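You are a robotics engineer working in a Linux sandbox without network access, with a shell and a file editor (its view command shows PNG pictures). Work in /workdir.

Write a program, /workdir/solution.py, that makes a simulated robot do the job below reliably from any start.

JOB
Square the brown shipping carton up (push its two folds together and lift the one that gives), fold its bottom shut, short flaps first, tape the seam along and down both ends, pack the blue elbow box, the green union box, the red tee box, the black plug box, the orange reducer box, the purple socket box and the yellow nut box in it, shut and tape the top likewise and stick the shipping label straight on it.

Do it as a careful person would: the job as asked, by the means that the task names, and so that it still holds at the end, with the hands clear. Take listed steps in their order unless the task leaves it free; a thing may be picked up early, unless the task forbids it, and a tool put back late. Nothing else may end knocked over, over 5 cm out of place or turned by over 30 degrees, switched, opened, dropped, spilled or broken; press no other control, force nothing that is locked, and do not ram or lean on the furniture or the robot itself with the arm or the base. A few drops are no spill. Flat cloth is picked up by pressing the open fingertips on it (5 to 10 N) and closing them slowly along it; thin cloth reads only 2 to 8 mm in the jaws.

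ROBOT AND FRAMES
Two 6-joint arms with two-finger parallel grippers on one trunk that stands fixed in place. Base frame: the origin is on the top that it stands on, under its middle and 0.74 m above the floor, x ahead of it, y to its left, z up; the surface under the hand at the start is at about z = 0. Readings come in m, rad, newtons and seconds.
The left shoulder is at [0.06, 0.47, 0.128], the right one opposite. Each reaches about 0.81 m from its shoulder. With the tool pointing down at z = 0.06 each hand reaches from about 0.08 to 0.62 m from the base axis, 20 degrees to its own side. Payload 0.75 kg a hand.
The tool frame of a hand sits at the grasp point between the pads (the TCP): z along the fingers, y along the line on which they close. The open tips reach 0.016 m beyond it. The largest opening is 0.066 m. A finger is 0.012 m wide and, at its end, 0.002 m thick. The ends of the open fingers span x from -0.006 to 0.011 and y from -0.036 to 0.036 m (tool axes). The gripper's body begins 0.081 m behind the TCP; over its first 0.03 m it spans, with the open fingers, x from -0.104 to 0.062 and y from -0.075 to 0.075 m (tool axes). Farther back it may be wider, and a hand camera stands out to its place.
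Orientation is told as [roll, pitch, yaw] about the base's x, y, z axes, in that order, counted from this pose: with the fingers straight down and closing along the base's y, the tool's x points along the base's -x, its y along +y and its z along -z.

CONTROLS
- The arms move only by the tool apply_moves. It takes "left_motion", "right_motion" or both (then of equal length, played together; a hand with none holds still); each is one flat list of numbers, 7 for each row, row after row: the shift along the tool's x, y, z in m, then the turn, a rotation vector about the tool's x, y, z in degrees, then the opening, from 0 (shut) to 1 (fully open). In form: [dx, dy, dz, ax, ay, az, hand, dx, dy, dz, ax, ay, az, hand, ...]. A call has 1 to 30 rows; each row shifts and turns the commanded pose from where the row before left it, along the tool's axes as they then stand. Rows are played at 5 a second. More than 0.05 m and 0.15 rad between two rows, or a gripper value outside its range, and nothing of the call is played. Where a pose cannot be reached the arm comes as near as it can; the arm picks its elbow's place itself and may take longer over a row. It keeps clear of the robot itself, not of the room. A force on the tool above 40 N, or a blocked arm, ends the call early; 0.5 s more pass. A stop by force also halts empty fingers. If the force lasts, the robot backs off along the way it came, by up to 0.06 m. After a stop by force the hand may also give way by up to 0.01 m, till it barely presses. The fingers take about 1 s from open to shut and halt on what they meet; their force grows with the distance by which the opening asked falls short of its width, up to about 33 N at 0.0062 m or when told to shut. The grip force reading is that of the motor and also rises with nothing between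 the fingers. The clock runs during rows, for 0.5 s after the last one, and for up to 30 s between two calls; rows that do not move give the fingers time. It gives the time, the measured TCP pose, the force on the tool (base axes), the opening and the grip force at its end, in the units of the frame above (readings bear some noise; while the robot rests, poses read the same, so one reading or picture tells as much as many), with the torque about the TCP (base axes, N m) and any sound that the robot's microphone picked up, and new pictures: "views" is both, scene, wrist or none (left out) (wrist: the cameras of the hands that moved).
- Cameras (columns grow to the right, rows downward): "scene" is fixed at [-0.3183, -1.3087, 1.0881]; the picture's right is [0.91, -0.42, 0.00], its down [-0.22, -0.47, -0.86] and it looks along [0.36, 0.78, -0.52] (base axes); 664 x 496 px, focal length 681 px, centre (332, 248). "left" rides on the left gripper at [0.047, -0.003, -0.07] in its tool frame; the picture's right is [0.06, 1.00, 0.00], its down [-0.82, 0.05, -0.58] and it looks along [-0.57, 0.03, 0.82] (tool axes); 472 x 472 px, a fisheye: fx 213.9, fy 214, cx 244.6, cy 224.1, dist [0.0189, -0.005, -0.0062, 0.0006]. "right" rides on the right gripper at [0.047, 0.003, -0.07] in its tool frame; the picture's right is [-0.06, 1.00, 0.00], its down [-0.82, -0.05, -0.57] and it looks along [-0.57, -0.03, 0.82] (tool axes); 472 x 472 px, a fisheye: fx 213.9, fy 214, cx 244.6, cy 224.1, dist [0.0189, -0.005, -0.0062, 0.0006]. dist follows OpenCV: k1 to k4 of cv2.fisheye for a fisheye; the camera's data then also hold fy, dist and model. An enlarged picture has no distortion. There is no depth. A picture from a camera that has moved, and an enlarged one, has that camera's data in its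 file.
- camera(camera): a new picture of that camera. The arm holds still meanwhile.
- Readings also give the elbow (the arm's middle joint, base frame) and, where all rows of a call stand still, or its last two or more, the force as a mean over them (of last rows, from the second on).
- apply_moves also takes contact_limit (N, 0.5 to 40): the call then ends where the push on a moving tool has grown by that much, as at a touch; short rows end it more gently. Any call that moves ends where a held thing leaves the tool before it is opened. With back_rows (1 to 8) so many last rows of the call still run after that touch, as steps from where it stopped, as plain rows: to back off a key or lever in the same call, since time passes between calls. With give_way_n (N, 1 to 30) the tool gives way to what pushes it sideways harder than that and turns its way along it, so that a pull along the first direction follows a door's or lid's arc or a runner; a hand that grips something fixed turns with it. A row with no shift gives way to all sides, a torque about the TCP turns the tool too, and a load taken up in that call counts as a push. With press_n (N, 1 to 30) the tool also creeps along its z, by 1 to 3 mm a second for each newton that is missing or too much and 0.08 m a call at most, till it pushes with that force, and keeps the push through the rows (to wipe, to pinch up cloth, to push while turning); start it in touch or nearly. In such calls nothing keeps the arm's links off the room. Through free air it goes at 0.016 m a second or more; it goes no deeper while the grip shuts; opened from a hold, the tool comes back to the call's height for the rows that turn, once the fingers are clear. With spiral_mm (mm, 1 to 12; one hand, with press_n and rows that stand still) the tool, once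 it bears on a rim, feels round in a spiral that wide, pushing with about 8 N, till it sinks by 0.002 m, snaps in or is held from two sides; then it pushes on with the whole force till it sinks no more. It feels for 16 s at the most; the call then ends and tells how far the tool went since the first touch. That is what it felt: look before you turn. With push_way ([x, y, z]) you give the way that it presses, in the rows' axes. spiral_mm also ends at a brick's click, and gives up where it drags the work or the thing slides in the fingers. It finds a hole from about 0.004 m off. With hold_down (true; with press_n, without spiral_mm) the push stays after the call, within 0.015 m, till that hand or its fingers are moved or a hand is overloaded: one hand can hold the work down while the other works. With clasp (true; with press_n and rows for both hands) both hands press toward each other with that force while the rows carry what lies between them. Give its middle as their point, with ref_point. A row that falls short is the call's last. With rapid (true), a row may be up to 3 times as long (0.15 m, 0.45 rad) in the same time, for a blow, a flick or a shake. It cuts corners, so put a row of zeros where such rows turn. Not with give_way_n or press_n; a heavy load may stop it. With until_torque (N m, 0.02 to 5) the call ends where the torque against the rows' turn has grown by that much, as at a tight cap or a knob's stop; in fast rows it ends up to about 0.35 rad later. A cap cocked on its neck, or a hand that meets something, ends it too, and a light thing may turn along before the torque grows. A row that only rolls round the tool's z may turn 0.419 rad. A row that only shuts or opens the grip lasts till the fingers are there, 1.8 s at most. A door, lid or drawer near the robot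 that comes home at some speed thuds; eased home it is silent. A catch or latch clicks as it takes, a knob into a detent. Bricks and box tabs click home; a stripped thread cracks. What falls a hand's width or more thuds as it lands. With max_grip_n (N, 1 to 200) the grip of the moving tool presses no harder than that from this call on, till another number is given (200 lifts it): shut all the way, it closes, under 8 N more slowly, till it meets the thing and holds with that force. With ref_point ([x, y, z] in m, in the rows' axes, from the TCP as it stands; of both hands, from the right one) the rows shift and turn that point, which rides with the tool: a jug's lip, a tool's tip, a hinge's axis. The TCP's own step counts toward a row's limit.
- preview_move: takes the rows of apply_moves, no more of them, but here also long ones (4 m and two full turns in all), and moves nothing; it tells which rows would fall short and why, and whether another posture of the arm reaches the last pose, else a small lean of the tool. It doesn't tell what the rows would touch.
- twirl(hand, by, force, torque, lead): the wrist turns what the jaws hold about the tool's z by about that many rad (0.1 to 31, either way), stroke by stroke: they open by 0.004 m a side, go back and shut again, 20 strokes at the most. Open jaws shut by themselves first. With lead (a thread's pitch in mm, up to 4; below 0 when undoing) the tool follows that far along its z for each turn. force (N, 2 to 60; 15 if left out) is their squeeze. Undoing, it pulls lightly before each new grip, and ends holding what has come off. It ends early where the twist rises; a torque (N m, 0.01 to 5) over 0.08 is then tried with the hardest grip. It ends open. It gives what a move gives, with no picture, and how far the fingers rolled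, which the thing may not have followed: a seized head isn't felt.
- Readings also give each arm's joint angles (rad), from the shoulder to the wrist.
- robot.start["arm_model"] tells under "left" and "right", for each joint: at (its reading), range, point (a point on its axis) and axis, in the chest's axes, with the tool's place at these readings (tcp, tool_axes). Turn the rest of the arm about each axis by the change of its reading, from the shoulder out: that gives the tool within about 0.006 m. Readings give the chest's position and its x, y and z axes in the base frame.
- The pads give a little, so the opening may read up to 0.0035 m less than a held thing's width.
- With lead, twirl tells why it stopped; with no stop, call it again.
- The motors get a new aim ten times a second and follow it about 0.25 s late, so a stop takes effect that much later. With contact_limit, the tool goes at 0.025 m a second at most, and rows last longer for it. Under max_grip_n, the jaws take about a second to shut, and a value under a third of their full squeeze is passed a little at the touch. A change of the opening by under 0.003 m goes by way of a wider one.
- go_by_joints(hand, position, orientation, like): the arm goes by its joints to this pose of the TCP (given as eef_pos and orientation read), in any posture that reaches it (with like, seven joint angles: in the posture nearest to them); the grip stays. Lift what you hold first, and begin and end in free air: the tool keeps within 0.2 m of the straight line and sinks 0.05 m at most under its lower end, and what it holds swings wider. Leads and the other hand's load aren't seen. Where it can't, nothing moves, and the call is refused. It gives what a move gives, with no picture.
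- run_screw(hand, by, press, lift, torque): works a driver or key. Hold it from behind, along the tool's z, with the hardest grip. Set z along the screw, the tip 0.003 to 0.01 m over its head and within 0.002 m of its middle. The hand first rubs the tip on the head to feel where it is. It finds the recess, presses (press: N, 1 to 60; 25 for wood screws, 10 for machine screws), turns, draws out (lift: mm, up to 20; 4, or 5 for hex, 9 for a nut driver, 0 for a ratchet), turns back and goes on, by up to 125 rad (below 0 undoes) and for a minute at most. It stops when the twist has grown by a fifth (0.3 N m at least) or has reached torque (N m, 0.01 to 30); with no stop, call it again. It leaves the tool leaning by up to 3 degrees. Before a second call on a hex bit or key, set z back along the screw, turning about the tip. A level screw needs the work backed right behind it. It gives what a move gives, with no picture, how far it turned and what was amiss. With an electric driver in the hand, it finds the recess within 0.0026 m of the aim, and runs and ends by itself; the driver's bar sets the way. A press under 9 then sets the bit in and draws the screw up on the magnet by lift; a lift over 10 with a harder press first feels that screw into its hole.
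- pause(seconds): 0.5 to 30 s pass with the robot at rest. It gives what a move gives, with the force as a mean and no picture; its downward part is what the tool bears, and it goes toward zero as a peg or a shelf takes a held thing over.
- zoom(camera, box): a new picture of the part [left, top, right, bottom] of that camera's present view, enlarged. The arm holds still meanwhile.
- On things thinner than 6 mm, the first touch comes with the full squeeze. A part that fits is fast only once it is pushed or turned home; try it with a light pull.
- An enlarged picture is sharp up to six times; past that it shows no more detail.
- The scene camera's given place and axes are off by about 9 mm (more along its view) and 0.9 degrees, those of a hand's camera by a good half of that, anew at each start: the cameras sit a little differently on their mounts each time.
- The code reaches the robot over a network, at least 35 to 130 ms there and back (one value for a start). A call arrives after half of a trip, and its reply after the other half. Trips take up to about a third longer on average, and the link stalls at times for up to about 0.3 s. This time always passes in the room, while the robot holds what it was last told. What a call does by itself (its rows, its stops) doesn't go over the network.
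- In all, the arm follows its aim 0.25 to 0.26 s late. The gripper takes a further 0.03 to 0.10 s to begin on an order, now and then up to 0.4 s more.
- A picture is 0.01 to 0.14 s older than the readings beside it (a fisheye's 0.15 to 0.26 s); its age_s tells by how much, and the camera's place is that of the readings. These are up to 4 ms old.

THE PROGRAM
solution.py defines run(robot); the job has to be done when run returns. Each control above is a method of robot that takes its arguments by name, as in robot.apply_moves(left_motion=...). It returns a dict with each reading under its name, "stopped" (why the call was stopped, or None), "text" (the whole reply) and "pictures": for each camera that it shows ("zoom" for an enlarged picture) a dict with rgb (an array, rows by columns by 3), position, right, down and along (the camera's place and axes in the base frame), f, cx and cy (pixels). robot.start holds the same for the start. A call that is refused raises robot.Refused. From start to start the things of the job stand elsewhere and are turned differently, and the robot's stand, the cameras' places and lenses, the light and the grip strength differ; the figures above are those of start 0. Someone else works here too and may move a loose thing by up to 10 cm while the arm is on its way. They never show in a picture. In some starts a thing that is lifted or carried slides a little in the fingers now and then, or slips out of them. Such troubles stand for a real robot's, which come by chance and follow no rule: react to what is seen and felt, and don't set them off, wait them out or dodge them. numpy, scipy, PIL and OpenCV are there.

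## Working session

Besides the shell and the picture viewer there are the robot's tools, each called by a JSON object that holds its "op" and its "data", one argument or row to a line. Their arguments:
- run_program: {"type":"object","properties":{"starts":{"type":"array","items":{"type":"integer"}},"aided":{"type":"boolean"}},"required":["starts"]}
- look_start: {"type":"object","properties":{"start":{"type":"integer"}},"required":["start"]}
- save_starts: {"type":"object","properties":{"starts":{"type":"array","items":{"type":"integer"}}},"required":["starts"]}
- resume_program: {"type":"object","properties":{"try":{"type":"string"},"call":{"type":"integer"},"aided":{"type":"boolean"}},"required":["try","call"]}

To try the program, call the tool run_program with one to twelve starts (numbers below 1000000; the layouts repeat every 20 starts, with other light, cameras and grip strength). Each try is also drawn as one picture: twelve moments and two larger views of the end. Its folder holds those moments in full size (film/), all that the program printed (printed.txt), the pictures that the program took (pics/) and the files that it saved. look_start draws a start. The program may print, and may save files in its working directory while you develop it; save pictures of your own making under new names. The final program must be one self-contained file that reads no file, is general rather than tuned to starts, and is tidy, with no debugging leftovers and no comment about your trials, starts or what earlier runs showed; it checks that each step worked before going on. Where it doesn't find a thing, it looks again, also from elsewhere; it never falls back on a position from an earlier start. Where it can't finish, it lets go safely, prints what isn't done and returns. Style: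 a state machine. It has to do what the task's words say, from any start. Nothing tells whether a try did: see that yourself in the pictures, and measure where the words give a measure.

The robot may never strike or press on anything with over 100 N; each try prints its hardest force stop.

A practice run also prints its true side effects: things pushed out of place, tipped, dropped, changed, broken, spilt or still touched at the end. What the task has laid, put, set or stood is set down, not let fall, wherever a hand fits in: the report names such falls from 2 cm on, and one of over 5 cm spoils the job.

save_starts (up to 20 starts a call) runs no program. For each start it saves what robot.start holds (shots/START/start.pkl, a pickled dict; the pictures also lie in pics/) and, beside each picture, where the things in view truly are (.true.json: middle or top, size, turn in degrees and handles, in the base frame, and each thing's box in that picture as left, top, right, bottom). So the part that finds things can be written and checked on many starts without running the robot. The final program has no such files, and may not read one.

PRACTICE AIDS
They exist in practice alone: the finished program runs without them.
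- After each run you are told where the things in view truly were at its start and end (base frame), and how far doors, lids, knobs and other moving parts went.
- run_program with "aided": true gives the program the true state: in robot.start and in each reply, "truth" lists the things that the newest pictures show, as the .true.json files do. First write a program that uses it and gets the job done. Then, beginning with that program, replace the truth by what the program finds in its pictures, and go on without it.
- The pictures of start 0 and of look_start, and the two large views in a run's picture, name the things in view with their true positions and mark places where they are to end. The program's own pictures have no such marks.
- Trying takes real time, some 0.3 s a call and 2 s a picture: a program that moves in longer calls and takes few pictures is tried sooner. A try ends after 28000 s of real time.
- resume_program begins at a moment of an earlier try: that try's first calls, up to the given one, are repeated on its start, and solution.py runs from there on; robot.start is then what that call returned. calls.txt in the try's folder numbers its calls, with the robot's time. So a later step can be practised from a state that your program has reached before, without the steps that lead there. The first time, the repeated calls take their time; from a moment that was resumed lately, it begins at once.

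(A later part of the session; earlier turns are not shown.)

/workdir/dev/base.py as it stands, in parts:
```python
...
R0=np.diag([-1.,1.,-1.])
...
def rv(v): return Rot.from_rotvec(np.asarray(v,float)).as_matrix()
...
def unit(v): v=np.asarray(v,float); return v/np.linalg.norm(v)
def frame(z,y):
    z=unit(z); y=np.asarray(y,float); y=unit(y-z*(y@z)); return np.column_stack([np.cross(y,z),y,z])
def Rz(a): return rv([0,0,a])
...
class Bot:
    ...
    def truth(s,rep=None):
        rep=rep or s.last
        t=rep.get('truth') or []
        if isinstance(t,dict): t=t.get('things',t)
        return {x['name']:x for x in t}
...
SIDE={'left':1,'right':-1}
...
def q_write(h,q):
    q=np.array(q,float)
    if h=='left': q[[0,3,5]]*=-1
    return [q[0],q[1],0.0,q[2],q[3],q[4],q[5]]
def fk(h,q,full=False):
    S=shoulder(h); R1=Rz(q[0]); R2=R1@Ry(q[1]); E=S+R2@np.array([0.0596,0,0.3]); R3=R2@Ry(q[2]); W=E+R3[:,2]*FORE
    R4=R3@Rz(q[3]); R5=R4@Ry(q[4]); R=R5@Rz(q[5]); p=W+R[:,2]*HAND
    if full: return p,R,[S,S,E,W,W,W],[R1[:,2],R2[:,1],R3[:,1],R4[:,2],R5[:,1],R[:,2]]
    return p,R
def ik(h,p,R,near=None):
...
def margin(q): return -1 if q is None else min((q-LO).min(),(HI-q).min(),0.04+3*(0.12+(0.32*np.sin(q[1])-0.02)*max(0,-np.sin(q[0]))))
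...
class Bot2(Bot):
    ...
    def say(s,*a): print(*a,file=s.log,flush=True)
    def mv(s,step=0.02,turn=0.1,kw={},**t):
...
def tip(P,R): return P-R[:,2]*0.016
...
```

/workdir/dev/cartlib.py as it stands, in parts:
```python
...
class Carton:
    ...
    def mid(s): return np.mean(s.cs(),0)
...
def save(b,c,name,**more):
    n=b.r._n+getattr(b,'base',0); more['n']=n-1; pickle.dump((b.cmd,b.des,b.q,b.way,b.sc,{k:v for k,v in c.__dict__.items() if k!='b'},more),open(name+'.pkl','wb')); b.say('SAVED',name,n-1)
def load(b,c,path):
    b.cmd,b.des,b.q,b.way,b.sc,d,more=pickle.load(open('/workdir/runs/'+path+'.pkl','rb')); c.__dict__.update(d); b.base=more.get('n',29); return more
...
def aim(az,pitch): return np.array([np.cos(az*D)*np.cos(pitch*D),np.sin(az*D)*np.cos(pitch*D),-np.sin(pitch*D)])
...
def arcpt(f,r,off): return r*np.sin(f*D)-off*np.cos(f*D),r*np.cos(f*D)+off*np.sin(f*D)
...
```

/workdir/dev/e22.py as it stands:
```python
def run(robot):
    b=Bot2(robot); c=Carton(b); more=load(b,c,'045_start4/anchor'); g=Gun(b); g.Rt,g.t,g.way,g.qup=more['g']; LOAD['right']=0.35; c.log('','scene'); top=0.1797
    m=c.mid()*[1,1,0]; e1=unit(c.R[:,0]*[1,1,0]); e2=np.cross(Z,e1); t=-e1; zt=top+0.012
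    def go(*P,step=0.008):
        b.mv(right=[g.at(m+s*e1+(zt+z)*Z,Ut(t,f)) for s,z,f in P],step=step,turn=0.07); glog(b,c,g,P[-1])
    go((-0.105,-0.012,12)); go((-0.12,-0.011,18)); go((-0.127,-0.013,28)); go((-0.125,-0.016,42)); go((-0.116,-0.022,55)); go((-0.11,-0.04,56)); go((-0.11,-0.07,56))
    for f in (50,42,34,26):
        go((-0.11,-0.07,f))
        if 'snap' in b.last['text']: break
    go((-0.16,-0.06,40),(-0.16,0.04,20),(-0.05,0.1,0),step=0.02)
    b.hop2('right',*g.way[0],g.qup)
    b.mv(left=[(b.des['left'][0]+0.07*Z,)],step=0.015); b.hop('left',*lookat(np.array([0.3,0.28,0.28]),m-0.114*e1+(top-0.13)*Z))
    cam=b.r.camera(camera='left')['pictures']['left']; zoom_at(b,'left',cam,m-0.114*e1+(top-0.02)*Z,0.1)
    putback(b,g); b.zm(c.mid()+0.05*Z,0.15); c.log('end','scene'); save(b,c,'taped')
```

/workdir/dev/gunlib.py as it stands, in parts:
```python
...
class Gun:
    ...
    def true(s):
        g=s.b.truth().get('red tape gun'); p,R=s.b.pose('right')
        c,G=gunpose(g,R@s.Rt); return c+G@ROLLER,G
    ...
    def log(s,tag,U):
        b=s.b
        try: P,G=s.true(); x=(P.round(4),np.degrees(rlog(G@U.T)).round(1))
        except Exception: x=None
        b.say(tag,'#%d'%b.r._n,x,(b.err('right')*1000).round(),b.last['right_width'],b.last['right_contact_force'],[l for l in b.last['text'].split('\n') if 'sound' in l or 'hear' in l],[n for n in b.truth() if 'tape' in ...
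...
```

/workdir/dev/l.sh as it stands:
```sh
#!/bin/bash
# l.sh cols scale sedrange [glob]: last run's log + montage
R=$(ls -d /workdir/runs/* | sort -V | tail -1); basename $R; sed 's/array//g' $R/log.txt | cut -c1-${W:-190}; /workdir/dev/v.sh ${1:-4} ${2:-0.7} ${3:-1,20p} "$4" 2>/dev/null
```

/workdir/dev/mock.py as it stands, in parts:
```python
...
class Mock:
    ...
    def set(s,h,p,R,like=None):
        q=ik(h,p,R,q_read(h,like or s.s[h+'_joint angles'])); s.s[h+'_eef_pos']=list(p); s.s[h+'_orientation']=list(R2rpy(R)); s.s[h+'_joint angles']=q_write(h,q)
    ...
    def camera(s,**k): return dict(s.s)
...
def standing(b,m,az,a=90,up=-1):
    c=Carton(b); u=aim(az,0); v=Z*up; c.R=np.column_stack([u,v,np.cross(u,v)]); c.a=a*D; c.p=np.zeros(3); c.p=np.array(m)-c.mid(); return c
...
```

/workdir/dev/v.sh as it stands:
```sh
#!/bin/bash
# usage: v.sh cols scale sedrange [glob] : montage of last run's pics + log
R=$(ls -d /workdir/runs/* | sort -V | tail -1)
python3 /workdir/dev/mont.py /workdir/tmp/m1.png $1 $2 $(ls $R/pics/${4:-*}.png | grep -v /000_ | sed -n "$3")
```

{"op": "resume_program", "data": {
  "try": "045_start4",
  "call": 88,
  "aided": true
}}

```text
start 4: the program ran to its end; ended at 246 s after 25 calls; force stops 0; side effects: none; picture: runs/046_start4/film.png
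truly, at the start (base frame, m): brown shipping carton middle [0.308, 0.052, 0.002], turned -83.0 degrees; blue elbow box middle [0.357, 0.365, 0.018], turned 173.0 degrees; brown shipping carton inside top [0.263, 0.047, 0.079], turned -83.0 degrees; green union box middle [0.259, 0.45, 0.018], turned -59.0 degrees; red tee box middle [0.125, 0.249, 0.018], turned -162.0 degrees; black plug box middle [0.062, 0.328, 0.018], turned -2.0 degrees; orange reducer box middle [0.221, 0.338, 0.018], turned -26.0 degrees; purple socket box middle [0.484, 0.371, 0.018], turned -23.0 degrees; yellow nut box middle [0.349, 0.243, 0.018], turned 74.0 degrees; shipping label middle [0.102, -0.268, 0.075], turned -58.0 degrees; red tape gun middle [0.375, -0.471, 0.029], turned -7.0 degrees; label feeder middle [0.124, -0.254, 0.038], turned -58.0 degrees; brown shipping carton right wall middle [0.329, -0.132, 0.004], turned to 2.0 degrees (shut 90.0, open 0.0); brown shipping carton right top flap middle [0.413, -0.122, 0.004], turned to -0.0 degrees (shut 90.0, open 0.0); brown shipping carton right bottom flap middle [0.245, -0.141, 0.004], turned to -0.0 degrees (shut 90.0, open 0.0); brown shipping carton back wall middle [0.325, -0.097, 0.011], turned to 178.0 degrees (shut 90.0, open 0.0)
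truly, at the end (base frame, m): brown shipping carton middle [0.213, -0.102, 0.127], turned -61.0 degrees; blue elbow box middle [0.357, 0.365, 0.018], turned 173.0 degrees; brown shipping carton inside top [0.28, -0.065, 0.171], turned -61.0 degrees; green union box middle [0.259, 0.45, 0.018], turned -59.0 degrees; red tee box middle [0.125, 0.249, 0.018], turned -162.0 degrees; black plug box middle [0.062, 0.328, 0.018], turned -2.0 degrees; orange reducer box middle [0.221, 0.338, 0.018], turned -26.0 degrees; purple socket box middle [0.484, 0.371, 0.018], turned -23.0 degrees; yellow nut box middle [0.349, 0.243, 0.018], turned 74.0 degrees; shipping label middle [0.102, -0.268, 0.075], turned -58.0 degrees; brown shipping carton left wall middle [0.226, 0.033, 0.127], turned to 89.9 degrees (shut 90.0, open 0.0); brown shipping carton left bottom flap middle [0.245, -0.001, 0.173], turned to 89.9 degrees (shut 90.0, open 0.0); brown shipping carton right wall middle [0.334, -0.163, 0.127], turned to 89.9 degrees (shut 90.0, open 0.0); brown shipping carton right bottom flap middle [0.315, -0.13, 0.173], turned to 89.9 degrees (shut 90.0, open 0.0); brown shipping carton left top flap middle [0.226, 0.033, 0.042], turned to 0.0 degrees (shut 90.0, open 0.0); red tape gun middle [0.375, -0.476, 0.029], turned -16.0 degrees
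truly, parts that move: brown shipping carton right wall turns from 90 (shut) to 0 (open) degrees: 2 at the start, 2 to 89.9 on the way, 89.9 at the end; brown shipping carton right top flap turns from 90 (shut) to 0 (open) degrees: -0 at the start, -0 to -0 on the way, -0 at the end; brown shipping carton right bottom flap turns from 90 (shut) to 0 (open) degrees: -0 at the start, -0 to 90 on the way, 89.9 at the end; brown shipping carton back wall turns from 90 (shut) to 0 (open) degrees: 178 at the start, 90.1 to 178 on the way, 90.1 at the end; brown shipping carton back bottom flap turns from 90 (shut) to 0 (open) degrees: 51.7 at the start, 51.7 to 90.3 on the way, 90.2 at the end; brown shipping carton front bottom flap turns from 90 (shut) to 0 (open) degrees: 51.7 at the start, 51.7 to 90.3 on the way, 90.2 at the end; brown shipping carton left bottom flap turns from 90 (shut) to 0 (open) degrees: 87.1 at the start, 87.1 to 90 on the way, 89.9 at the end; brown shipping carton left wall turns from 90 (shut) to 0 (open) degrees: 89.9 at the start, 89.9 to 89.9 on the way, 89.9 at the end
```

```bash
cd /workdir; W=260 dev/l.sh 3 0.8 '2,13p'
```

```text
046_start4
 #2 mid [308 -29 126] u-50/-0 v [-0.  0. -1.] a90 bB90 fB90 lB90 rB90 | l[ 3 -4 19] F[11 -7 21] r[ 1 -3 13] F[ -2 -10   3] 
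(-0.105, -0.012, 12) #3 [308. -29. 126.] u-50 [90.2, 90.3] ('s-102 w2 z190', ([ -1., -12.,  -0.])) r [ 2. -5. 17.] w21.5 l [ 2. -4. 19.] ['heard: rip'] []
(-0.12, -0.011, 18) #4 [309. -28. 126.] u-50 [90.2, 90.3] ('s-117 w1 z184', ([ -1., -19.,  -1.])) r [ 1. -3. 11.] w21.5 l [ 2. -4. 19.] [] []
(-0.127, -0.013, 28) #5 [310. -28. 126.] u-50 [90.2, 90.3] ('s-126 w-2 z177', ([ -2., -29.,  -0.])) r [ 0. -1.  7.] w21.5 l [ 1. -4. 19.] ['heard: rip'] []
(-0.125, -0.016, 42) #6 [310. -28. 126.] u-50 [90.2, 90.3] ('s-124 w-4 z174', ([ -2., -43.,   1.])) r [-4. -0.  9.] w21.5 l [ 1. -4. 19.] [] []
(-0.116, -0.022, 55) #7 [309. -28. 126.] u-50 [90.2, 90.3] ('s-125 w-3 z171', ([ -0., -55.,   2.])) r [-16.   2.  15.] w21.5 l [ 1. -5. 19.] [] []
(-0.11, -0.04, 56) #8 [309. -28. 126.] u-50 [90.2, 90.3] ('s-127 w-8 z123', ([ -4., -52.,   2.])) r [-9.  2. -3.] w21.9 l [ 1. -5. 19.] ['heard: rip'] []
(-0.11, -0.07, 56) #9 [309. -28. 126.] u-50 [90.2, 90.2] ('s-125 w-9 z92', ([ -4., -51.,   2.])) r [-9.  1. -3.] w22.0 l [ 0. -5. 19.] [] []
(-0.11, -0.07, 50) #10 [309. -28. 126.] u-50 [90.2, 90.2] ('s-125 w-7 z93', ([ -3., -46.,   2.])) r [-8.  2. -5.] w22.1 l [ 0. -5. 19.] [] []
(-0.11, -0.07, 42) #11 [309. -29. 126.] u-50 [90.2, 90.2] ('s-135 w-7 z102', ([ -2., -37.,   2.])) r [-13.   3.   1.] w22.1 l [ 0. -5. 19.] [] []
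(-0.11, -0.07, 34) #12 [311. -32. 126.] u-49 [90.2, 90.2] ('s-143 w-4 z108', ([ -1., -29.,   2.])) r [-16.   2.   5.] w22.1 l [ 0. -5. 19.] [] []
(-0.11, -0.07, 26) #13 [311. -33. 126.] u-49 [90.2, 90.2] ('s-151 w-2 z117', ([ -1., -19.,   0.])) r [-16.   2.  11.] w22.3 l [ 0. -5. 19.] [] []
(-0.05, 0.1, 0) #14 [311. -33. 126.] u-49 [90.2, 90.2] ('s-67 w4 z283', ([-1.,  2., -1.])) r [ 2.  2. -6.] w21.9 l [ 0. -5. 19.] ['heard: snap'] []
jgo right 39 [ 0.    0.    0.    0.01 -0.01 -0.01] 
jgo right 1 [-0.    0.    0.01  0.01 -0.   -0.01] 
end #26 mid [280 -65 127] u-61/-0 v [-0. -0. -1.] a90 bB90 lB89 rB89 | l[-2  2  0] F[ 7 -2 -3] r[ 0 -1 -1] F[12  3  7] 
SAVED taped 113
```

View /workdir/runs/046_start4/film.png

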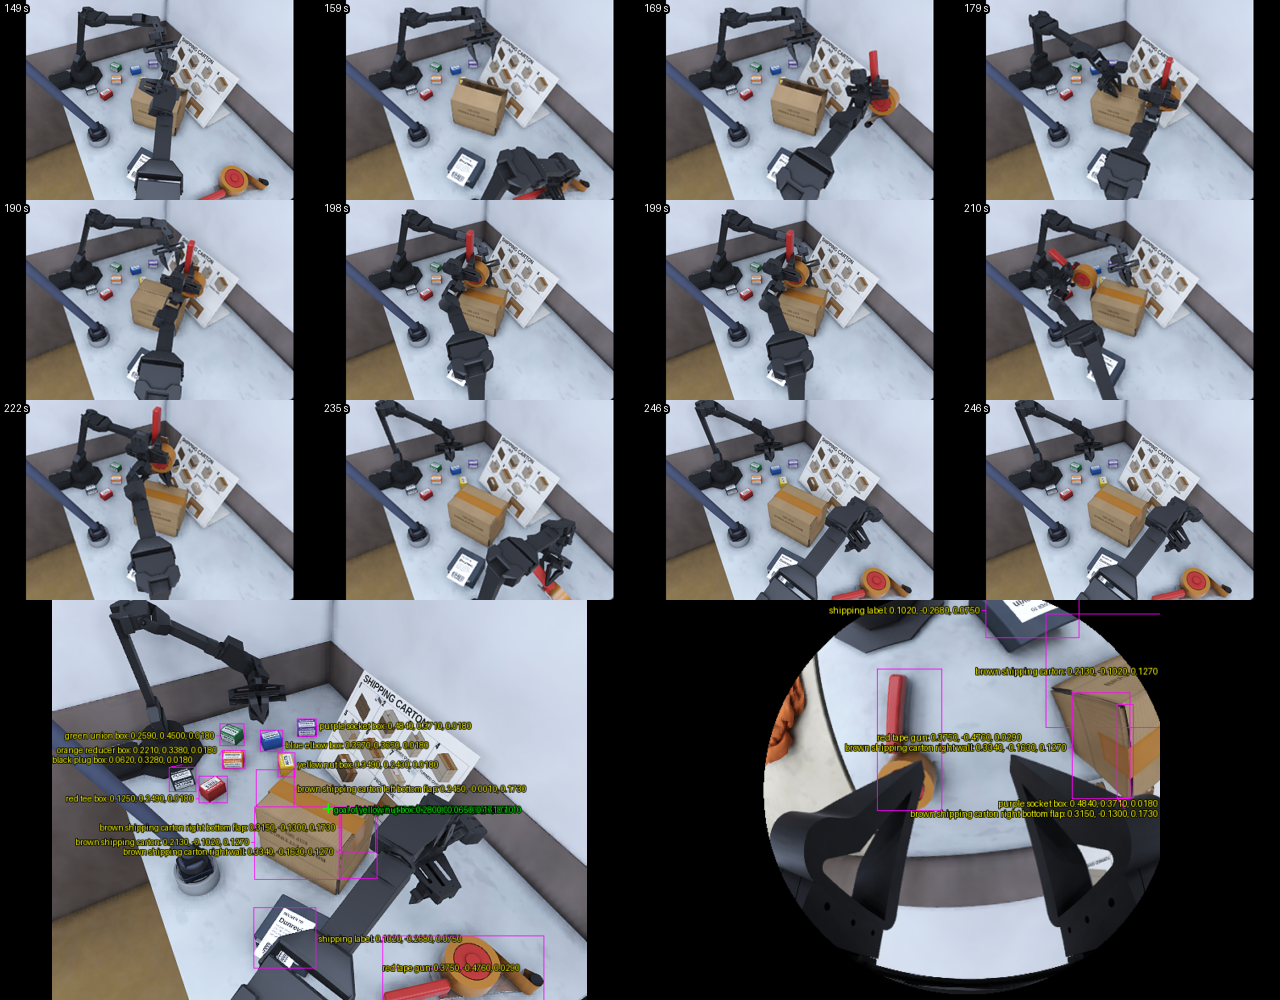

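View /workdir/tmp/m1.png

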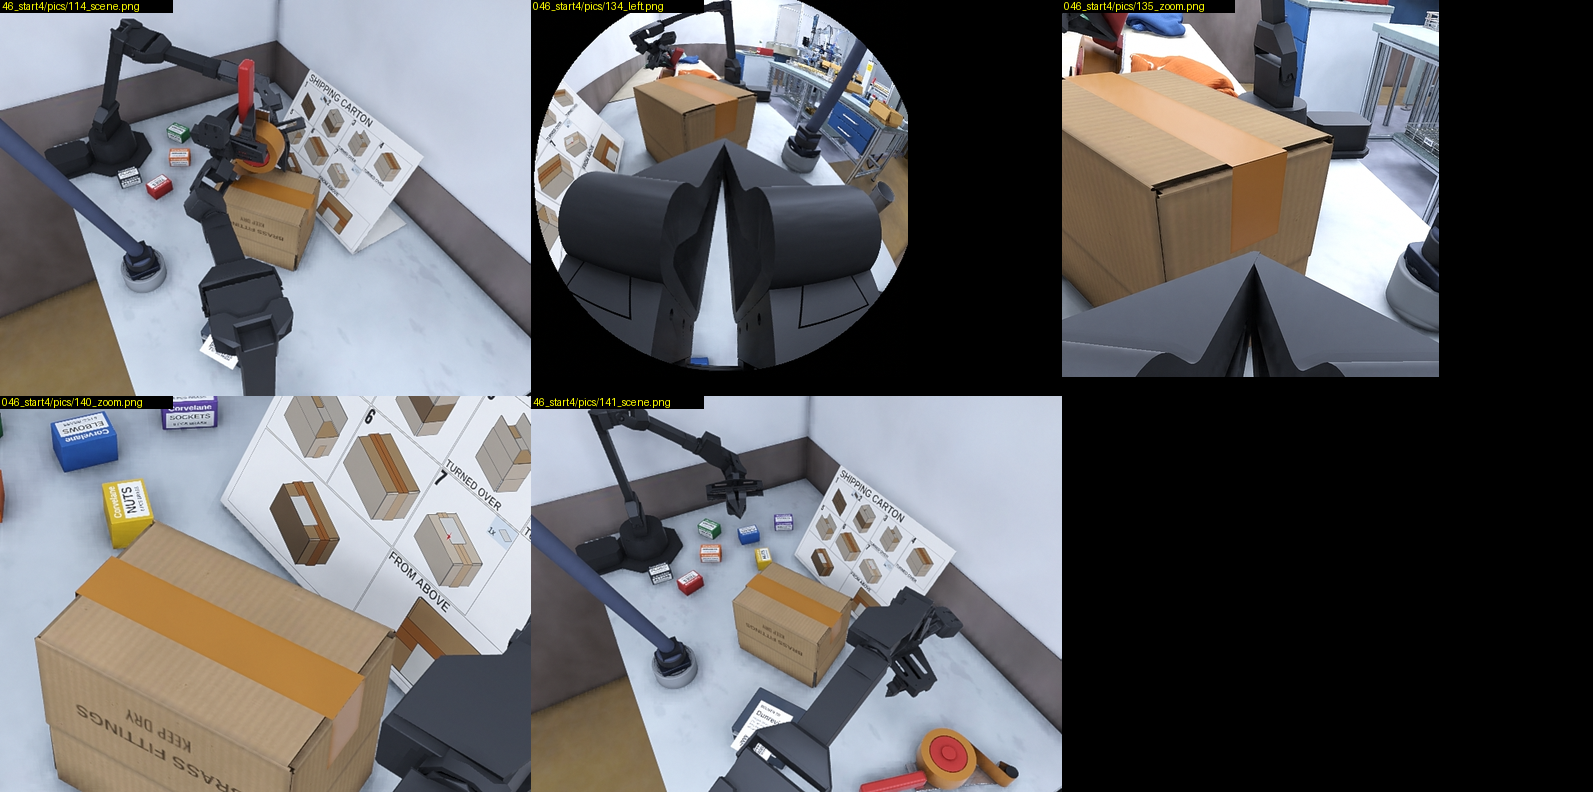

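```bash
cd /workdir
cat >> dev/cartlib.py <<'EOF'
def branch(h,poses):
    out=[]; q=ik(h,*poses[0][:2])
    if q is None: return -9,None
    for q0 in (q,ik(h,*poses[0][:2],q+[0,0,0,np.pi*(1 if q[3]<0 else -1),-2*q[4],np.pi*(1 if q[5]<0 else -1)])):
        k=q0; m=9
        for P in poses:
            n=ik(h,*P[:2],k)
            if n is None or np.abs(n-k).max()>1.5: m=-9; break
            k=n; m=min(m,margin(k),abs(k[4])+0.1)
        out.append((m,q0))
    return max(out,key=lambda t:t[0])
def turnover(b,c,to,az1,zc=0.10,sq=0.010):
    m=c.mid()*[1,1,0]; az0=np.degrees(np.arctan2(c.R[1,0],c.R[0,0])); hi=np.array([0.31,-0.04,0.23]); to=np.array(to)
    def pose(h,M,az,pitch,roll,gap):
        e1=aim(az,0); s=e1*SIDE[h]; z=s*np.cos(pitch*D)-Z*np.sin(pitch*D); n=s*np.sin(pitch*D)+Z*np.cos(pitch*D)
        R=frame(z,np.cross(z,n)); R=R@Rz(roll*D*SIDE[h])
        return (tip(M-s*(0.114+gap+0.006*np.sin(pitch*D)),R),R,1)
    def key(k):
        K=[(m+(zc+0.05)*Z,az0,50,0,0.035),(m+zc*Z,az0,50,0,0.02),(m+zc*Z,az0,50,0,-sq),(m+(zc+0.09)*Z,az0,50,0,-sq)]
        K+=[(m+(zc+0.09)*Z+(hi-m-(zc+0.09)*Z)*t,az0+(-85-az0)*t,50*(1-t),0,-sq) for t in np.linspace(0.2,1,5)]
        K+=[(hi,-85,0,k*r,-sq) for r in range(20,181,20)]
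        T=to+(0.18-zc+0.06)*Z
        K+=[(hi+(T-hi)*t,-85+(az1+85)*t,50*t,k*180,-sq) for t in np.linspace(0.2,1,5)]
        K+=[(to+(0.18-zc-0.004)*Z,az1,50,k*180,-sq),(to+(0.18-zc)*Z,az1,50,k*180,0.015),(to+(0.18-zc+0.08)*Z,az1,50,k*180,0.05)]
        return {h:[pose(h,*x) for x in K] for h in SIDE}
    opts=[(key(k),{h:branch(h,key(k)[h]) for h in SIDE}) for k in (1,-1)]; b.say([{h:round(v[0],2) for h,v in o[1].items()} for o in opts])
    P,B=max(opts,key=lambda o:min(v[0] for v in o[1].values()))
    b.mv(left=[(None,None,1)],right=[(None,None,1)])
    for h in SIDE: b.hop2(h,P[h][0][0]+0.08*Z,P[h][0][1],B[h][1]); b.say(b.q[h])
    for i,j,cam in ((0,2,None),(2,3,'scene'),(3,4,None),(4,9,'scene'),(9,13,'scene'),(13,18,'scene'),(18,23,'scene'),(23,24,None),(24,26,'scene')):
        b.mv(**{h:P[h][i:j] for h in SIDE},step=0.012); c.log(j,cam)
EOF
cat > dev/e23.py <<'EOF'
def run(robot):
    b=Bot2(robot); c=Carton(b); load(b,c,'046_start4/taped'); c.log('','scene')
    turnover(b,c,(0.30,0.02,0),-50); save(b,c,'upright')
EOF
cat dev/base.py dev/cartlib.py dev/gunlib.py dev/e23.py > solution.py
cat > tmp/t.py <<'EOF'
exec(open('/workdir/dev/mock.py').read())
b=Bot2(Mock()); c=standing(b,(0.28,-0.065,0.127),-61)
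turnover(b,c,(0.30,0.02,0),-50)
EOF
python3 tmp/t.py
```

```text
[{'left': -9, 'right': np.float64(0.4)}, {'left': -9, 'right': np.float64(0.22)}]
jgo left 39 [-0.   -0.03  0.    0.01 -0.01  0.  ] 
[-1.2975 -0.2201  1.9198  0.215   0.7689  2.8062]
jgo right 13 [ 0.   -0.   -0.01  0.01  0.01  0.  ] 
[0.3917 0.1105 1.5416 0.6927 1.5817 1.4309]Traceback (most recent call last):
  File "/workdir/tmp/t.py", line 3, in <module>
    turnover(b,c,(0.30,0.02,0),-50)
    ~~~~~~~~^^^^^^^^^^^^^^^^^^^^^^^
  File "<string>", line 384, in turnover
  File "<string>", line 145, in mv
RuntimeError: ik left [0.2368 0.0496 0.2083] [-1.1851 -0.1334  2.0321  0.0775  0.3716  3.0458]
```

```bash
cd /workdir; python3 - <<'EOF'
s=open('dev/cartlib.py').read()
i=s.index("def turnover")
s=s[:i]+'''def turnover(b,c,to,az1,zc=0.10,sq=0.010,pt=44):
    m=c.mid()*[1,1,0]; az0=np.degrees(np.arctan2(c.R[1,0],c.R[0,0])); hi=np.array([0.31,-0.04,0.23]); to=np.array(to)
    def pose(h,f,rho,M,az,pitch,roll,gap):
        e1=aim(az,0); s=e1*SIDE[h]; z=s*np.cos(pitch*D)-Z*np.sin(pitch*D); n=s*np.sin(pitch*D)+Z*np.cos(pitch*D)
        R=rv(e1*rho*D)@frame(z,np.cross(z,n))@Rz((roll*SIDE[h]+f)*D)
        return (tip(M-s*(0.114+gap+0.006*np.sin(pitch*D)),R),R,1)
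    def key(k):
        K=[(m+(zc+0.05)*Z,az0,pt,0,0.035),(m+zc*Z,az0,pt,0,0.02),(m+zc*Z,az0,pt,0,-sq),(m+(zc+0.09)*Z,az0,pt,0,-sq)]
        K+=[(m+(zc+0.09)*Z+(hi-m-(zc+0.09)*Z)*t,az0+(-85-az0)*t,pt*(1-t),0,-sq) for t in np.linspace(0.2,1,5)]
        K+=[(hi,-85,0,k*r,-sq) for r in range(20,181,20)]
        T=to+(0.18-zc+0.06)*Z
        K+=[(hi+(T-hi)*t,-85+(az1+85)*t,pt*t,k*180,-sq) for t in np.linspace(0.2,1,5)]
        return K+[(to+(0.18-zc-0.004)*Z,az1,pt,k*180,-sq),(to+(0.18-zc)*Z,az1,pt,k*180,0.015),(to+(0.18-zc+0.08)*Z,az1,pt,k*180,0.05)]
    opts=[]
    for k in (1,-1):
        o={}
        for h in SIDE:
            L=[]
            for f in (0,180):
                for rho in (0,20,-20):
                    P=[pose(h,f,rho,*x) for x in key(k)]; mg,q=branch(h,P); L.append((min(mg,0.25)-abs(rho)*0.003,f,rho,q,P))
            b.say(k,h,[(round(float(l[0]),2),l[1],l[2]) for l in L if l[0]>0]); o[h]=max(L,key=lambda l:l[0])
        opts.append(o)
    o=max(opts,key=lambda o:min(v[0] for v in o.values())); P={h:o[h][4] for h in SIDE}
    b.mv(left=[(None,None,1)],right=[(None,None,1)])
    for h in SIDE: b.hop2(h,P[h][0][0]+0.08*Z,P[h][0][1],o[h][3]); b.say(b.q[h])
    for i,j,cam in ((0,2,None),(2,3,'scene'),(3,4,None),(4,9,'scene'),(9,13,'scene'),(13,18,'scene'),(18,23,'scene'),(23,24,None),(24,26,'scene')):
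        b.mv(**{h:P[h][i:j] for h in SIDE},step=0.012); c.log(j,cam)
'''
open('dev/cartlib.py','w').write(s)
EOF
cat dev/base.py dev/cartlib.py dev/gunlib.py dev/e23.py > solution.py; python3 tmp/t.py
```

```text
1 left []
1 right [(0.25, 0, 0), (0.19, 0, 20), (0.17, 0, -20), (0.21, 180, 0), (0.19, 180, 20)]
-1 left []
-1 right [(0.21, 0, 0), (0.19, 0, 20), (0.25, 180, 0), (0.19, 180, 20), (0.17, 180, -20)]
jgo left 41 [-0.   -0.03  0.    0.01 -0.01  0.  ] 
[-1.4825 -0.2026  1.9852  0.7745  0.8152  2.4844]
jgo right 21 [ 0.   -0.   -0.01  0.    0.01 -0.  ] 
[ 0.3511  0.1231  1.5767  0.7907  1.5916 -1.7711]
IK PROBLEM left 4 [0.2579 0.0658 0.2292] [-1.1022 -0.2093  2.2692 -2.9606  0.1672  0.1955] [-1.1855 -0.206   2.2271  1.9332  0.1174  1.5401]Traceback (most recent call last):
  File "/workdir/tmp/t.py", line 3, in <module>
    turnover(b,c,(0.30,0.02,0),-50)
    ~~~~~~~~^^^^^^^^^^^^^^^^^^^^^^^
  File "<string>", line 392, in turnover
  File "<string>", line 149, in mv
  File "<string>", line 104, in _p
  File "<string>", line 101, in _check
RuntimeError: ik
```

```bash
cd /workdir; python3 - <<'EOF'
s=open('dev/cartlib.py').read()
s=s.replace("""az0+(-85-az0)*t,pt*(1-t),0,-sq) for t in np.linspace(0.2,1,5)]""","""az0+(-85-az0)*t,pt*u,0,-sq) for t,u in ((0.3,1),(0.6,1),(1,0.9),(1,0.45),(1,0))]""")
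s=s.replace("""-85+(az1+85)*t,pt*t,k*180,-sq) for t in np.linspace(0.2,1,5)]""","""-85+(az1+85)*t,pt*u,k*180,-sq) for t,u in ((0,0.45),(0,0.9),(0.4,1),(0.7,1),(1,1))]""")
open('dev/cartlib.py','w').write(s)
EOF
cat dev/base.py dev/cartlib.py dev/gunlib.py dev/e23.py > solution.py; python3 tmp/t.py
```

```text
1 left []
1 right [(0.25, 0, 0), (0.19, 0, 20), (0.17, 0, -20), (0.21, 180, 0), (0.19, 180, 20)]
-1 left []
-1 right [(0.21, 0, 0), (0.19, 0, 20), (0.25, 180, 0), (0.19, 180, 20), (0.17, 180, -20)]Traceback (most recent call last):
  File "/workdir/tmp/t.py", line 3, in <module>
    turnover(b,c,(0.30,0.02,0),-50)
    ~~~~~~~~^^^^^^^^^^^^^^^^^^^^^^^
  File "<string>", line 390, in turnover
  File "<string>", line 197, in _hop2
AssertionError: ('left', array([0.2035, 0.0809, 0.2404]), array([-1.1236, -0.284 ,  2.0625, -0.38  ,  0.5529, -3.1104]))
```

```bash
cd /workdir; cat > tmp/t2.py <<'EOF'
exec(open('/workdir/dev/mock.py').read())
def pose(h,f,rho,M,az,pitch,roll,gap):
        e1=aim(az,0); s=e1*SIDE[h]; z=s*np.cos(pitch*D)-Z*np.sin(pitch*D); n=s*np.sin(pitch*D)+Z*np.cos(pitch*D)
        R=rv(e1*rho*D)@frame(z,np.cross(z,n))@Rz((roll*SIDE[h]+f)*D)
        return (tip(M-s*(0.114+gap+0.006*np.sin(pitch*D)),R),R,1)
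for M,az,p,gap in (((0.28,-0.065,0.15),-61,44,0.035),((0.28,-0.065,0.1),-61,44,0),((0.28,-0.065,0.19),-61,44,0),((0.31,-0.04,0.23),-85,44,0),((0.31,-0.04,0.23),-85,0,0),((0.30,0.02,0.14),-50,44,0),((0.30,0.02,0.08),-50,44,0),((0.30,0.02,0.16),-50,44,0.05)):
    q=ik('left',*pose('left',180,0,np.array(M),az,p,0,gap)[:2]); print(M,az,p,q.round(2),round(margin(q),2))
EOF
python3 tmp/t2.py
```

```text
(0.28, -0.065, 0.15) -61 44 [-1.31 -0.18  2.21  0.51  0.36 -0.66] 0.18
(0.28, -0.065, 0.1) -61 44 [-1.28  0.02  2.18  0.81  0.22 -0.96] 0.36
(0.28, -0.065, 0.19) -61 44 [-1.28 -0.12  2.01  0.34  0.49 -0.46] 0.23
(0.31, -0.04, 0.23) -85 44 [-0.81 -0.09  1.83 -0.65  0.83  0.98] 0.29
(0.31, -0.04, 0.23) -85 0 [-0.69  0.    2.29 -2.14  1.02  2.46] 0.36
(0.3, 0.02, 0.14) -50 44 [-1.31 -0.24  2.31  0.8   0.44 -1.06] 0.12
(0.3, 0.02, 0.08) -50 44 [-1.31 -0.1   2.42  1.34  0.32 -1.64] 0.25
(0.3, 0.02, 0.16) -50 44 [-1.41 -0.43  2.4   0.74  0.58 -1.05] -0.06
```

```bash
cd /workdir; sed -i 's/for rho in (0,20,-20):/for rho in (0,20,-20,35,-35,50,-50):/; s/abs(rho)\*0.003/abs(rho)*0.001/; s/(to+(0.18-zc+0.08)\*Z,az1,pt,k\*180,0.05)/(to+(0.18-zc+0.06)*Z,az1,pt,k*180,0.03)/' dev/cartlib.py; cat dev/base.py dev/cartlib.py dev/gunlib.py dev/e23.py > solution.py; python3 tmp/t.py
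```

```text
1 left [(0.03, 0, -35), (0.1, 0, -50), (0.03, 180, -35), (0.1, 180, -50)]
1 right [(0.25, 0, 0), (0.23, 0, 20), (0.23, 0, -20), (0.11, 0, 35), (0.25, 180, 0), (0.23, 180, 20), (0.11, 180, 35)]
-1 left [(0.03, 0, -35), (0.1, 0, -50), (0.03, 180, -35), (0.1, 180, -50)]
-1 right [(0.25, 0, 0), (0.23, 0, 20), (0.11, 0, 35), (0.25, 180, 0), (0.23, 180, 20), (0.23, 180, -20), (0.11, 180, 35)]
jgo left 32 [-0.   -0.03  0.   -0.01 -0.01 -0.  ] 
[-0.8869 -0.2275  2.1644 -1.2767  0.7479 -2.5481]
jgo right 13 [ 0.   -0.   -0.01  0.01  0.01  0.  ] 
[0.3511 0.1231 1.5767 0.7907 1.5916 1.3705]
```

{"op": "resume_program", "data": {
  "try": "046_start4",
  "call": 113,
  "aided": true
}}

```text
start 4: the program ran to its end; ended at 283 s after 19 calls; force stops 0; side effects: none; picture: runs/047_start4/film.png
truly, at the start (base frame, m): brown shipping carton middle [0.308, 0.052, 0.002], turned -83.0 degrees; blue elbow box middle [0.357, 0.365, 0.018], turned 173.0 degrees; brown shipping carton inside top [0.263, 0.047, 0.079], turned -83.0 degrees; green union box middle [0.259, 0.45, 0.018], turned -59.0 degrees; red tee box middle [0.125, 0.249, 0.018], turned -162.0 degrees; black plug box middle [0.062, 0.328, 0.018], turned -2.0 degrees; orange reducer box middle [0.221, 0.338, 0.018], turned -26.0 degrees; purple socket box middle [0.484, 0.371, 0.018], turned -23.0 degrees; yellow nut box middle [0.349, 0.243, 0.018], turned 74.0 degrees; shipping label middle [0.102, -0.268, 0.075], turned -58.0 degrees; red tape gun middle [0.375, -0.471, 0.029], turned -7.0 degrees; label feeder middle [0.124, -0.254, 0.038], turned -58.0 degrees; brown shipping carton right wall middle [0.329, -0.132, 0.004], turned to 2.0 degrees (shut 90.0,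 open 0.0); brown shipping carton right top flap middle [0.413, -0.122, 0.004], turned to -0.0 degrees (shut 90.0, open 0.0); brown shipping carton right bottom flap middle [0.245, -0.141, 0.004], turned to -0.0 degrees (shut 90.0, open 0.0); brown shipping carton back wall middle [0.325, -0.097, 0.011], turned to 178.0 degrees (shut 90.0, open 0.0)
truly, at the end (base frame, m): brown shipping carton middle [0.367, 0.074, 0.052], turned -50.0 degrees; blue elbow box middle [0.357, 0.365, 0.018], turned 173.0 degrees; red tee box middle [0.125, 0.249, 0.018], turned -162.0 degrees; black plug box middle [0.062, 0.328, 0.018], turned -2.0 degrees; orange reducer box middle [0.221, 0.338, 0.018], turned -26.0 degrees; purple socket box middle [0.484, 0.371, 0.018], turned -23.0 degrees; shipping label middle [0.102, -0.268, 0.075], turned -58.0 degrees; brown shipping carton left top flap middle [0.237, 0.109, 0.137], turned to 1.4 degrees (shut 90.0, open 0.0); brown shipping carton right top flap middle [0.38, -0.061, 0.137], turned to -0.0 degrees (shut 90.0, open 0.0); brown shipping carton left wall middle [0.236, 0.11, 0.052], turned to 90.0 degrees (shut 90.0, open 0.0); brown shipping carton right wall middle [0.38, -0.061, 0.052], turned to 90.0 degrees (shut 90.0, open 0.0); brown shipping carton back top flap middle [0.249, -0.025, 0.141], turned to 0.0 degrees (shut 90.0, open 0.0); brown shipping carton right bottom flap middle [0.356, -0.032, 0.005], turned to 89.7 degrees (shut 90.0, open 0.0); brown shipping carton front top flap middle [0.367, 0.073, 0.141], turned to 0.7 degrees (shut 90.0, open 0.0); brown shipping carton back wall middle [0.249, -0.025, 0.052], turned to 90.0 degrees (shut 90.0, open 0.0); carton leaflet middle [0.56, 0.03, 0.133],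 turned -85.0 degrees
truly, parts that move: brown shipping carton right wall turns from 90 (shut) to 0 (open) degrees: 2 at the start, 2 to 90 on the way, 90 at the end; brown shipping carton right top flap turns from 90 (shut) to 0 (open) degrees: -0 at the start, -0 to -0 on the way, -0 at the end; brown shipping carton right bottom flap turns from 90 (shut) to 0 (open) degrees: -0 at the start, -0 to 90 on the way, 89.7 at the end; brown shipping carton back wall turns from 90 (shut) to 0 (open) degrees: 178 at the start, 90 to 178 on the way, 90 at the end; brown shipping carton back bottom flap turns from 90 (shut) to 0 (open) degrees: 90.3 at the start, 90 to 90.3 on the way, 90 at the end; brown shipping carton front bottom flap turns from 90 (shut) to 0 (open) degrees: 90.3 at the start, 90.1 to 90.3 on the way, 90.1 at the end; brown shipping carton back top flap turns from 90 (shut) to 0 (open) degrees: 0.2 at the start, -1.1 to 1.3 on the way, 0 at the end; brown shipping carton left bottom flap turns from 90 (shut) to 0 (open) degrees: 89.9 at the start, 89.7 to 89.9 on the way, 89.7 at the end
```

```bash
cd /workdir; W=260 dev/l.sh 4 0.6 '2,13p'
```

```text
047_start4
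 #2 mid [282 -64 127] u-62/0 v [ 0. -0. -1.] a90 bB90 lB89 rB89 | l[-2  1  0] F[ 7 -2 -3] r[ 1  0 -1] F[10  4  5] 
1 left [(0.03, 0, -35), (0.1, 0, -50), (0.03, 180, -35), (0.1, 180, -50)]
1 right [(0.25, 0, 0), (0.23, 0, 20), (0.23, 0, -20), (0.11, 0, 35), (0.25, 180, 0), (0.23, 180, 20), (0.11, 180, 35)]
-1 left [(0.03, 0, -35), (0.1, 0, -50), (0.03, 180, -35), (0.1, 180, -50)]
-1 right [(0.25, 0, 0), (0.23, 0, 20), (0.11, 0, 35), (0.25, 180, 0), (0.23, 180, 20), (0.23, 180, -20), (0.11, 180, 35)]
jgo left 12 [ 0.    0.   -0.    0.01 -0.   -0.  ] 
[-0.8608 -0.2154  2.1527 -1.2738  0.7864 -2.5308]
jgo right 13 [-0.    0.   -0.   -0.01  0.   -0.01] 
[0.3495 0.1139 1.5887 0.7929 1.5787 1.3792]
2 #6 mid [282 -64 127] u-62/0 v [ 0. -0. -1.] a90 bB90 lB89 rB89 | l[-1  1 -1] F[0 0 6] r[-1 -1  0] F[2 0 5] 
3 #8 mid [285 -66 126] u-61/0 v [ 0.  0. -1.] a90 bB90 fB90 lB89 rB89 | l[-8  4 -6] F[-14  24   1] r[ 10 -13   0] F[19 -9  4] 
4 #9 mid [286 -69 214] u-63/-2 v [-0.03  0.02 -1.  ] a90 bB90 fB90 lB89 rB89 | l[-8  3 -5] F[ -7  14 -10] r[  9 -14  -5] F[  6 -13  -8] 
9 #11 mid [325 -45 262] u-87/-3 v [-0.04  0.05 -1.  ] a90 bB90 lB89 rB89 | l[7 6 4] F[ 9 14 -2] r[ 7 -9 -3] F[  4 -16   5] 
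13 #13 mid [295 -48 241] u-79/-4 v [ 0.96  0.21 -0.21] a90 bB90 fB90 rB89 | l[5 7 3] F[ 1  9 -2] r[ 6 -8 -4] F[  2 -13   2] 
18 #15 mid [321 -42 206] u-79/6 v [0.02 0.1  0.99] a90 bB90 fB90 rB89 | l[11 10  2] F[ 3 20 -4] r[  6 -10  -4] F[  4 -22   1] 
23 #17 mid [303  12 106] u-46/7 v [0.03 0.19 0.98] a90 bB90 lB89 lT9 | l[-2 -1 -3] F[ 7 -4 -3] r[  8 -10  -4] F[-11 -16  -4] 
24 #18 mid [311  21  57] u-49/2 v [-0.03  0.03  1.  ] a90 bB90 lT3 | l[-4 -2  4] F[-2  4 10] r[ 8 -9 -3] F[ 8 -5  4] 
26 #20 mid [308  25  52] u-50/0 v [-0.  0.  1.] a90  | l[ 1  0 -2] F[-1  0 -8] r[ 0 -1 -1] F[-2  1 -8] 
SAVED upright 132
```

View /workdir/tmp/m1.png

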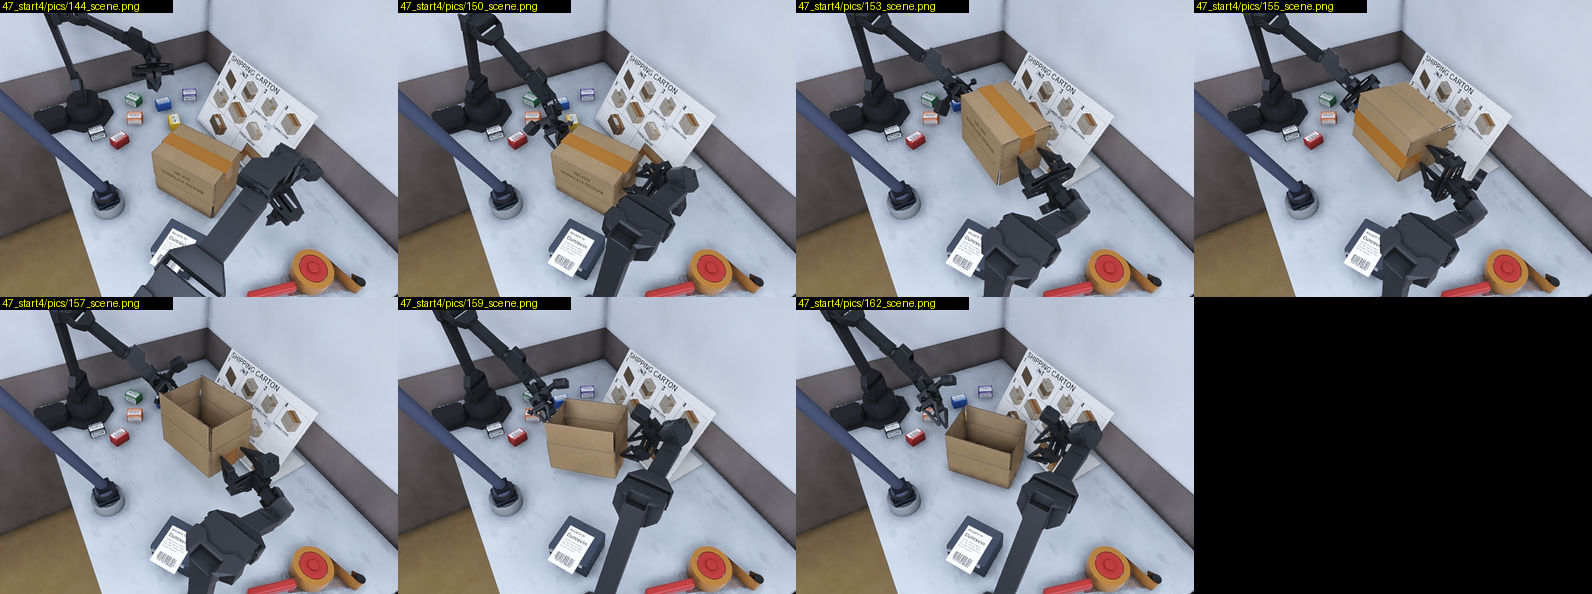

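```bash
cd /workdir
cat >> dev/cartlib.py <<'EOF'
def sidehands(b,c,zh,pitch=55):
    m=c.mid()*[1,1,0]; e1=unit(c.R[:,0]*[1,1,0]); e2=np.cross(Z,e1)
    R={h:frame(unit(e1*SIDE[h]-0.35*e2*SIDE[h])*np.cos(pitch*D)-Z*np.sin(pitch*D),e2*SIDE[h]) for h in SIDE}
    at=lambda h,w,z:(tip(m+(0.077-w)*e2*SIDE[h]+(zh+z)*Z,R[h]),R[h],0)
    return R,at
def splay(b,c,top=85,zh=0.1025):
    R,at=sidehands(b,c,zh); lf=lambda h,f,off=-0.003:at(h,*arcpt(f,0.055,off))
    b.mv(left=[(None,None,0)],right=[(None,None,0)])
    for h in SIDE: mg,q=branch(h,[at(h,0.025,0.11),lf(h,-top)]); b.say(mg,q); b.hop2(h,*at(h,0.025,0.11)[:2],q)
    b.mv(**{h:[at(h,0.02,0.055),lf(h,0)] for h in SIDE}); c.log('in','scene')
    for fs in ((-15,-30),(-45,-60),(-75,-top)): b.mv(**{h:[lf(h,f) for f in fs] for h in SIDE},step=0.01); c.log(fs[-1])
    b.last=b.r.pause(seconds=10); c.log('held','scene')
    b.mv(**{h:[lf(h,-60),lf(h,-35),at(h,-0.02,0.12)] for h in SIDE},step=0.012); c.log('off','scene')
def pack(b,c,name,s,w,layer,box):
    m=c.mid()*[1,1,0]; e1=unit(c.R[:,0]*[1,1,0]); e2=np.cross(Z,e1); k=np.sign(w)
    Rp=frame(-Z,np.cross(-Z,k*e2)); P=m+s*e1+(w-0.008*k)*e2+(0.037+0.008+0.005+0.036*layer)*Z
    ax=aim(box['yaw'],0); O=[]
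    for sg in (1,-1):
        R=frame(-Z,np.cross(-Z,sg*ax)); G=np.array(box['centre'])*[1,1,0]-0.008*sg*ax+0.037*Z; q=ik('left',G+0.08*Z,R); O.append((min(margin(q),0.15)-0.01*abs(q[5]-ik('left',P,Rp)[5]),G,R,q))
    _,G,R,q=max(O,key=lambda o:o[0])
    b.mv(left=[(None,None,1)]); b.jgo('left',[ik('left',G+0.14*Z,R)]); b.mv(left=[(G+0.03*Z,),(G,),(None,None,0),(None,None,0),(G+0.1*Z,)]); wd=b.last['left_width']
    up=ik('left',P*[1,1,0]+0.24*Z,Rp); mid=(b.q['left']+up)/2; pm,Rm=fk('left',mid); b.jgo('left',[ik('left',pm*[1,1,0]+0.24*Z,Rm,mid),up])
    b.mv(left=[(P+0.05*Z,)]); c.log('above %.4f'%wd); b.mv(left=[(P,)],step=0.012); c.log('down','scene')
    o=(wd+0.012)/0.066; b.mv(left=[(None,None,o),(None,None,o),(P+0.05*Z,),(P*[1,1,0]+0.24*Z,)]); T=b.truth(b.r.camera(camera='left'))
    if name in T: d=np.array(T[name]['centre'])-c.mid()*[1,1,0]; b.say(name,'s%.0f w%.0f z%.0f'%(d@e1*1000,d@e2*1000,d[2]*1000),T[name]['yaw'],T[name]['tilt'])
    c.true()
EOF
cat > dev/e24.py <<'EOF'
BOX={'blue elbow box':([0.357,0.365],173),'green union box':([0.259,0.45],-59),'red tee box':([0.125,0.249],-162),'black plug box':([0.062,0.328],-2),'orange reducer box':([0.221,0.338],-26),'purple socket box':([0.484,0.371],-23),'yellow nut box':([0.349,0.243],74)}
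def run(robot):
    b=Bot2(robot); c=Carton(b); load(b,c,'047_start4/upright'); c.log('','scene')
    b.mv(**{h:[(b.des[h][0]+0.07*Z+(0.04*aim(0,0) if h=='left' else 0),)] for h in SIDE})
    splay(b,c); b.hop2('right',np.array([0.3,-0.38,0.25]),R0); save(b,c,'splayed')
    S=[(0.028,0.033,0),(0.028,-0.033,0),(-0.028,0.033,0),(-0.028,-0.033,0),(0.028,0.033,1),(0.028,-0.033,1),(-0.028,0.033,1)]
    for n,s in zip(['yellow nut box','blue elbow box','green union box','orange reducer box','purple socket box','red tee box','black plug box'],S):
        pack(b,c,n,*s,{'centre':[*BOX[n][0],0],'yaw':BOX[n][1]})
    save(b,c,'packed')
EOF
cat dev/base.py dev/cartlib.py dev/gunlib.py dev/e24.py > solution.py
cat > tmp/t.py <<'EOF'
exec(open('/workdir/dev/mock.py').read())
save=lambda *a,**k:None
m=Mock(); d=pickle.load(open('/workdir/runs/047_start4/upright.pkl','rb'))
for h in SIDE: m.set(h,*d[0][h][:2],q_write(h,d[2][h]))
m.start=m.s
run(m)
EOF
python3 tmp/t.py
```

```text
0.4183511244677898 [-0.8823  0.0874  1.5919 -0.2377  0.8905  0.1411]
jgo left 8 [-0.   -0.   -0.02  0.    0.   -0.  ] 
0.39999999999999997 [ 0.9397  0.2364  1.3895  0.541   1.2057 -1.3909]
jgo right 7 [ 0.   -0.04  0.   -0.01 -0.01  0.  ] 
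jgo right 23 [-0.   -0.02  0.   -0.01  0.01  0.  ] 
jgo left 11 [ 0.   -0.04  0.    0.01  0.01  0.  ] Traceback (most recent call last):
  File "/workdir/tmp/t.py", line 6, in <module>
    run(m)
    ~~~^^^
  File "<string>", line 506, in run
  File "<string>", line 414, in pack
TypeError: unsupported operand type(s) for +: 'float' and 'NoneType'
```

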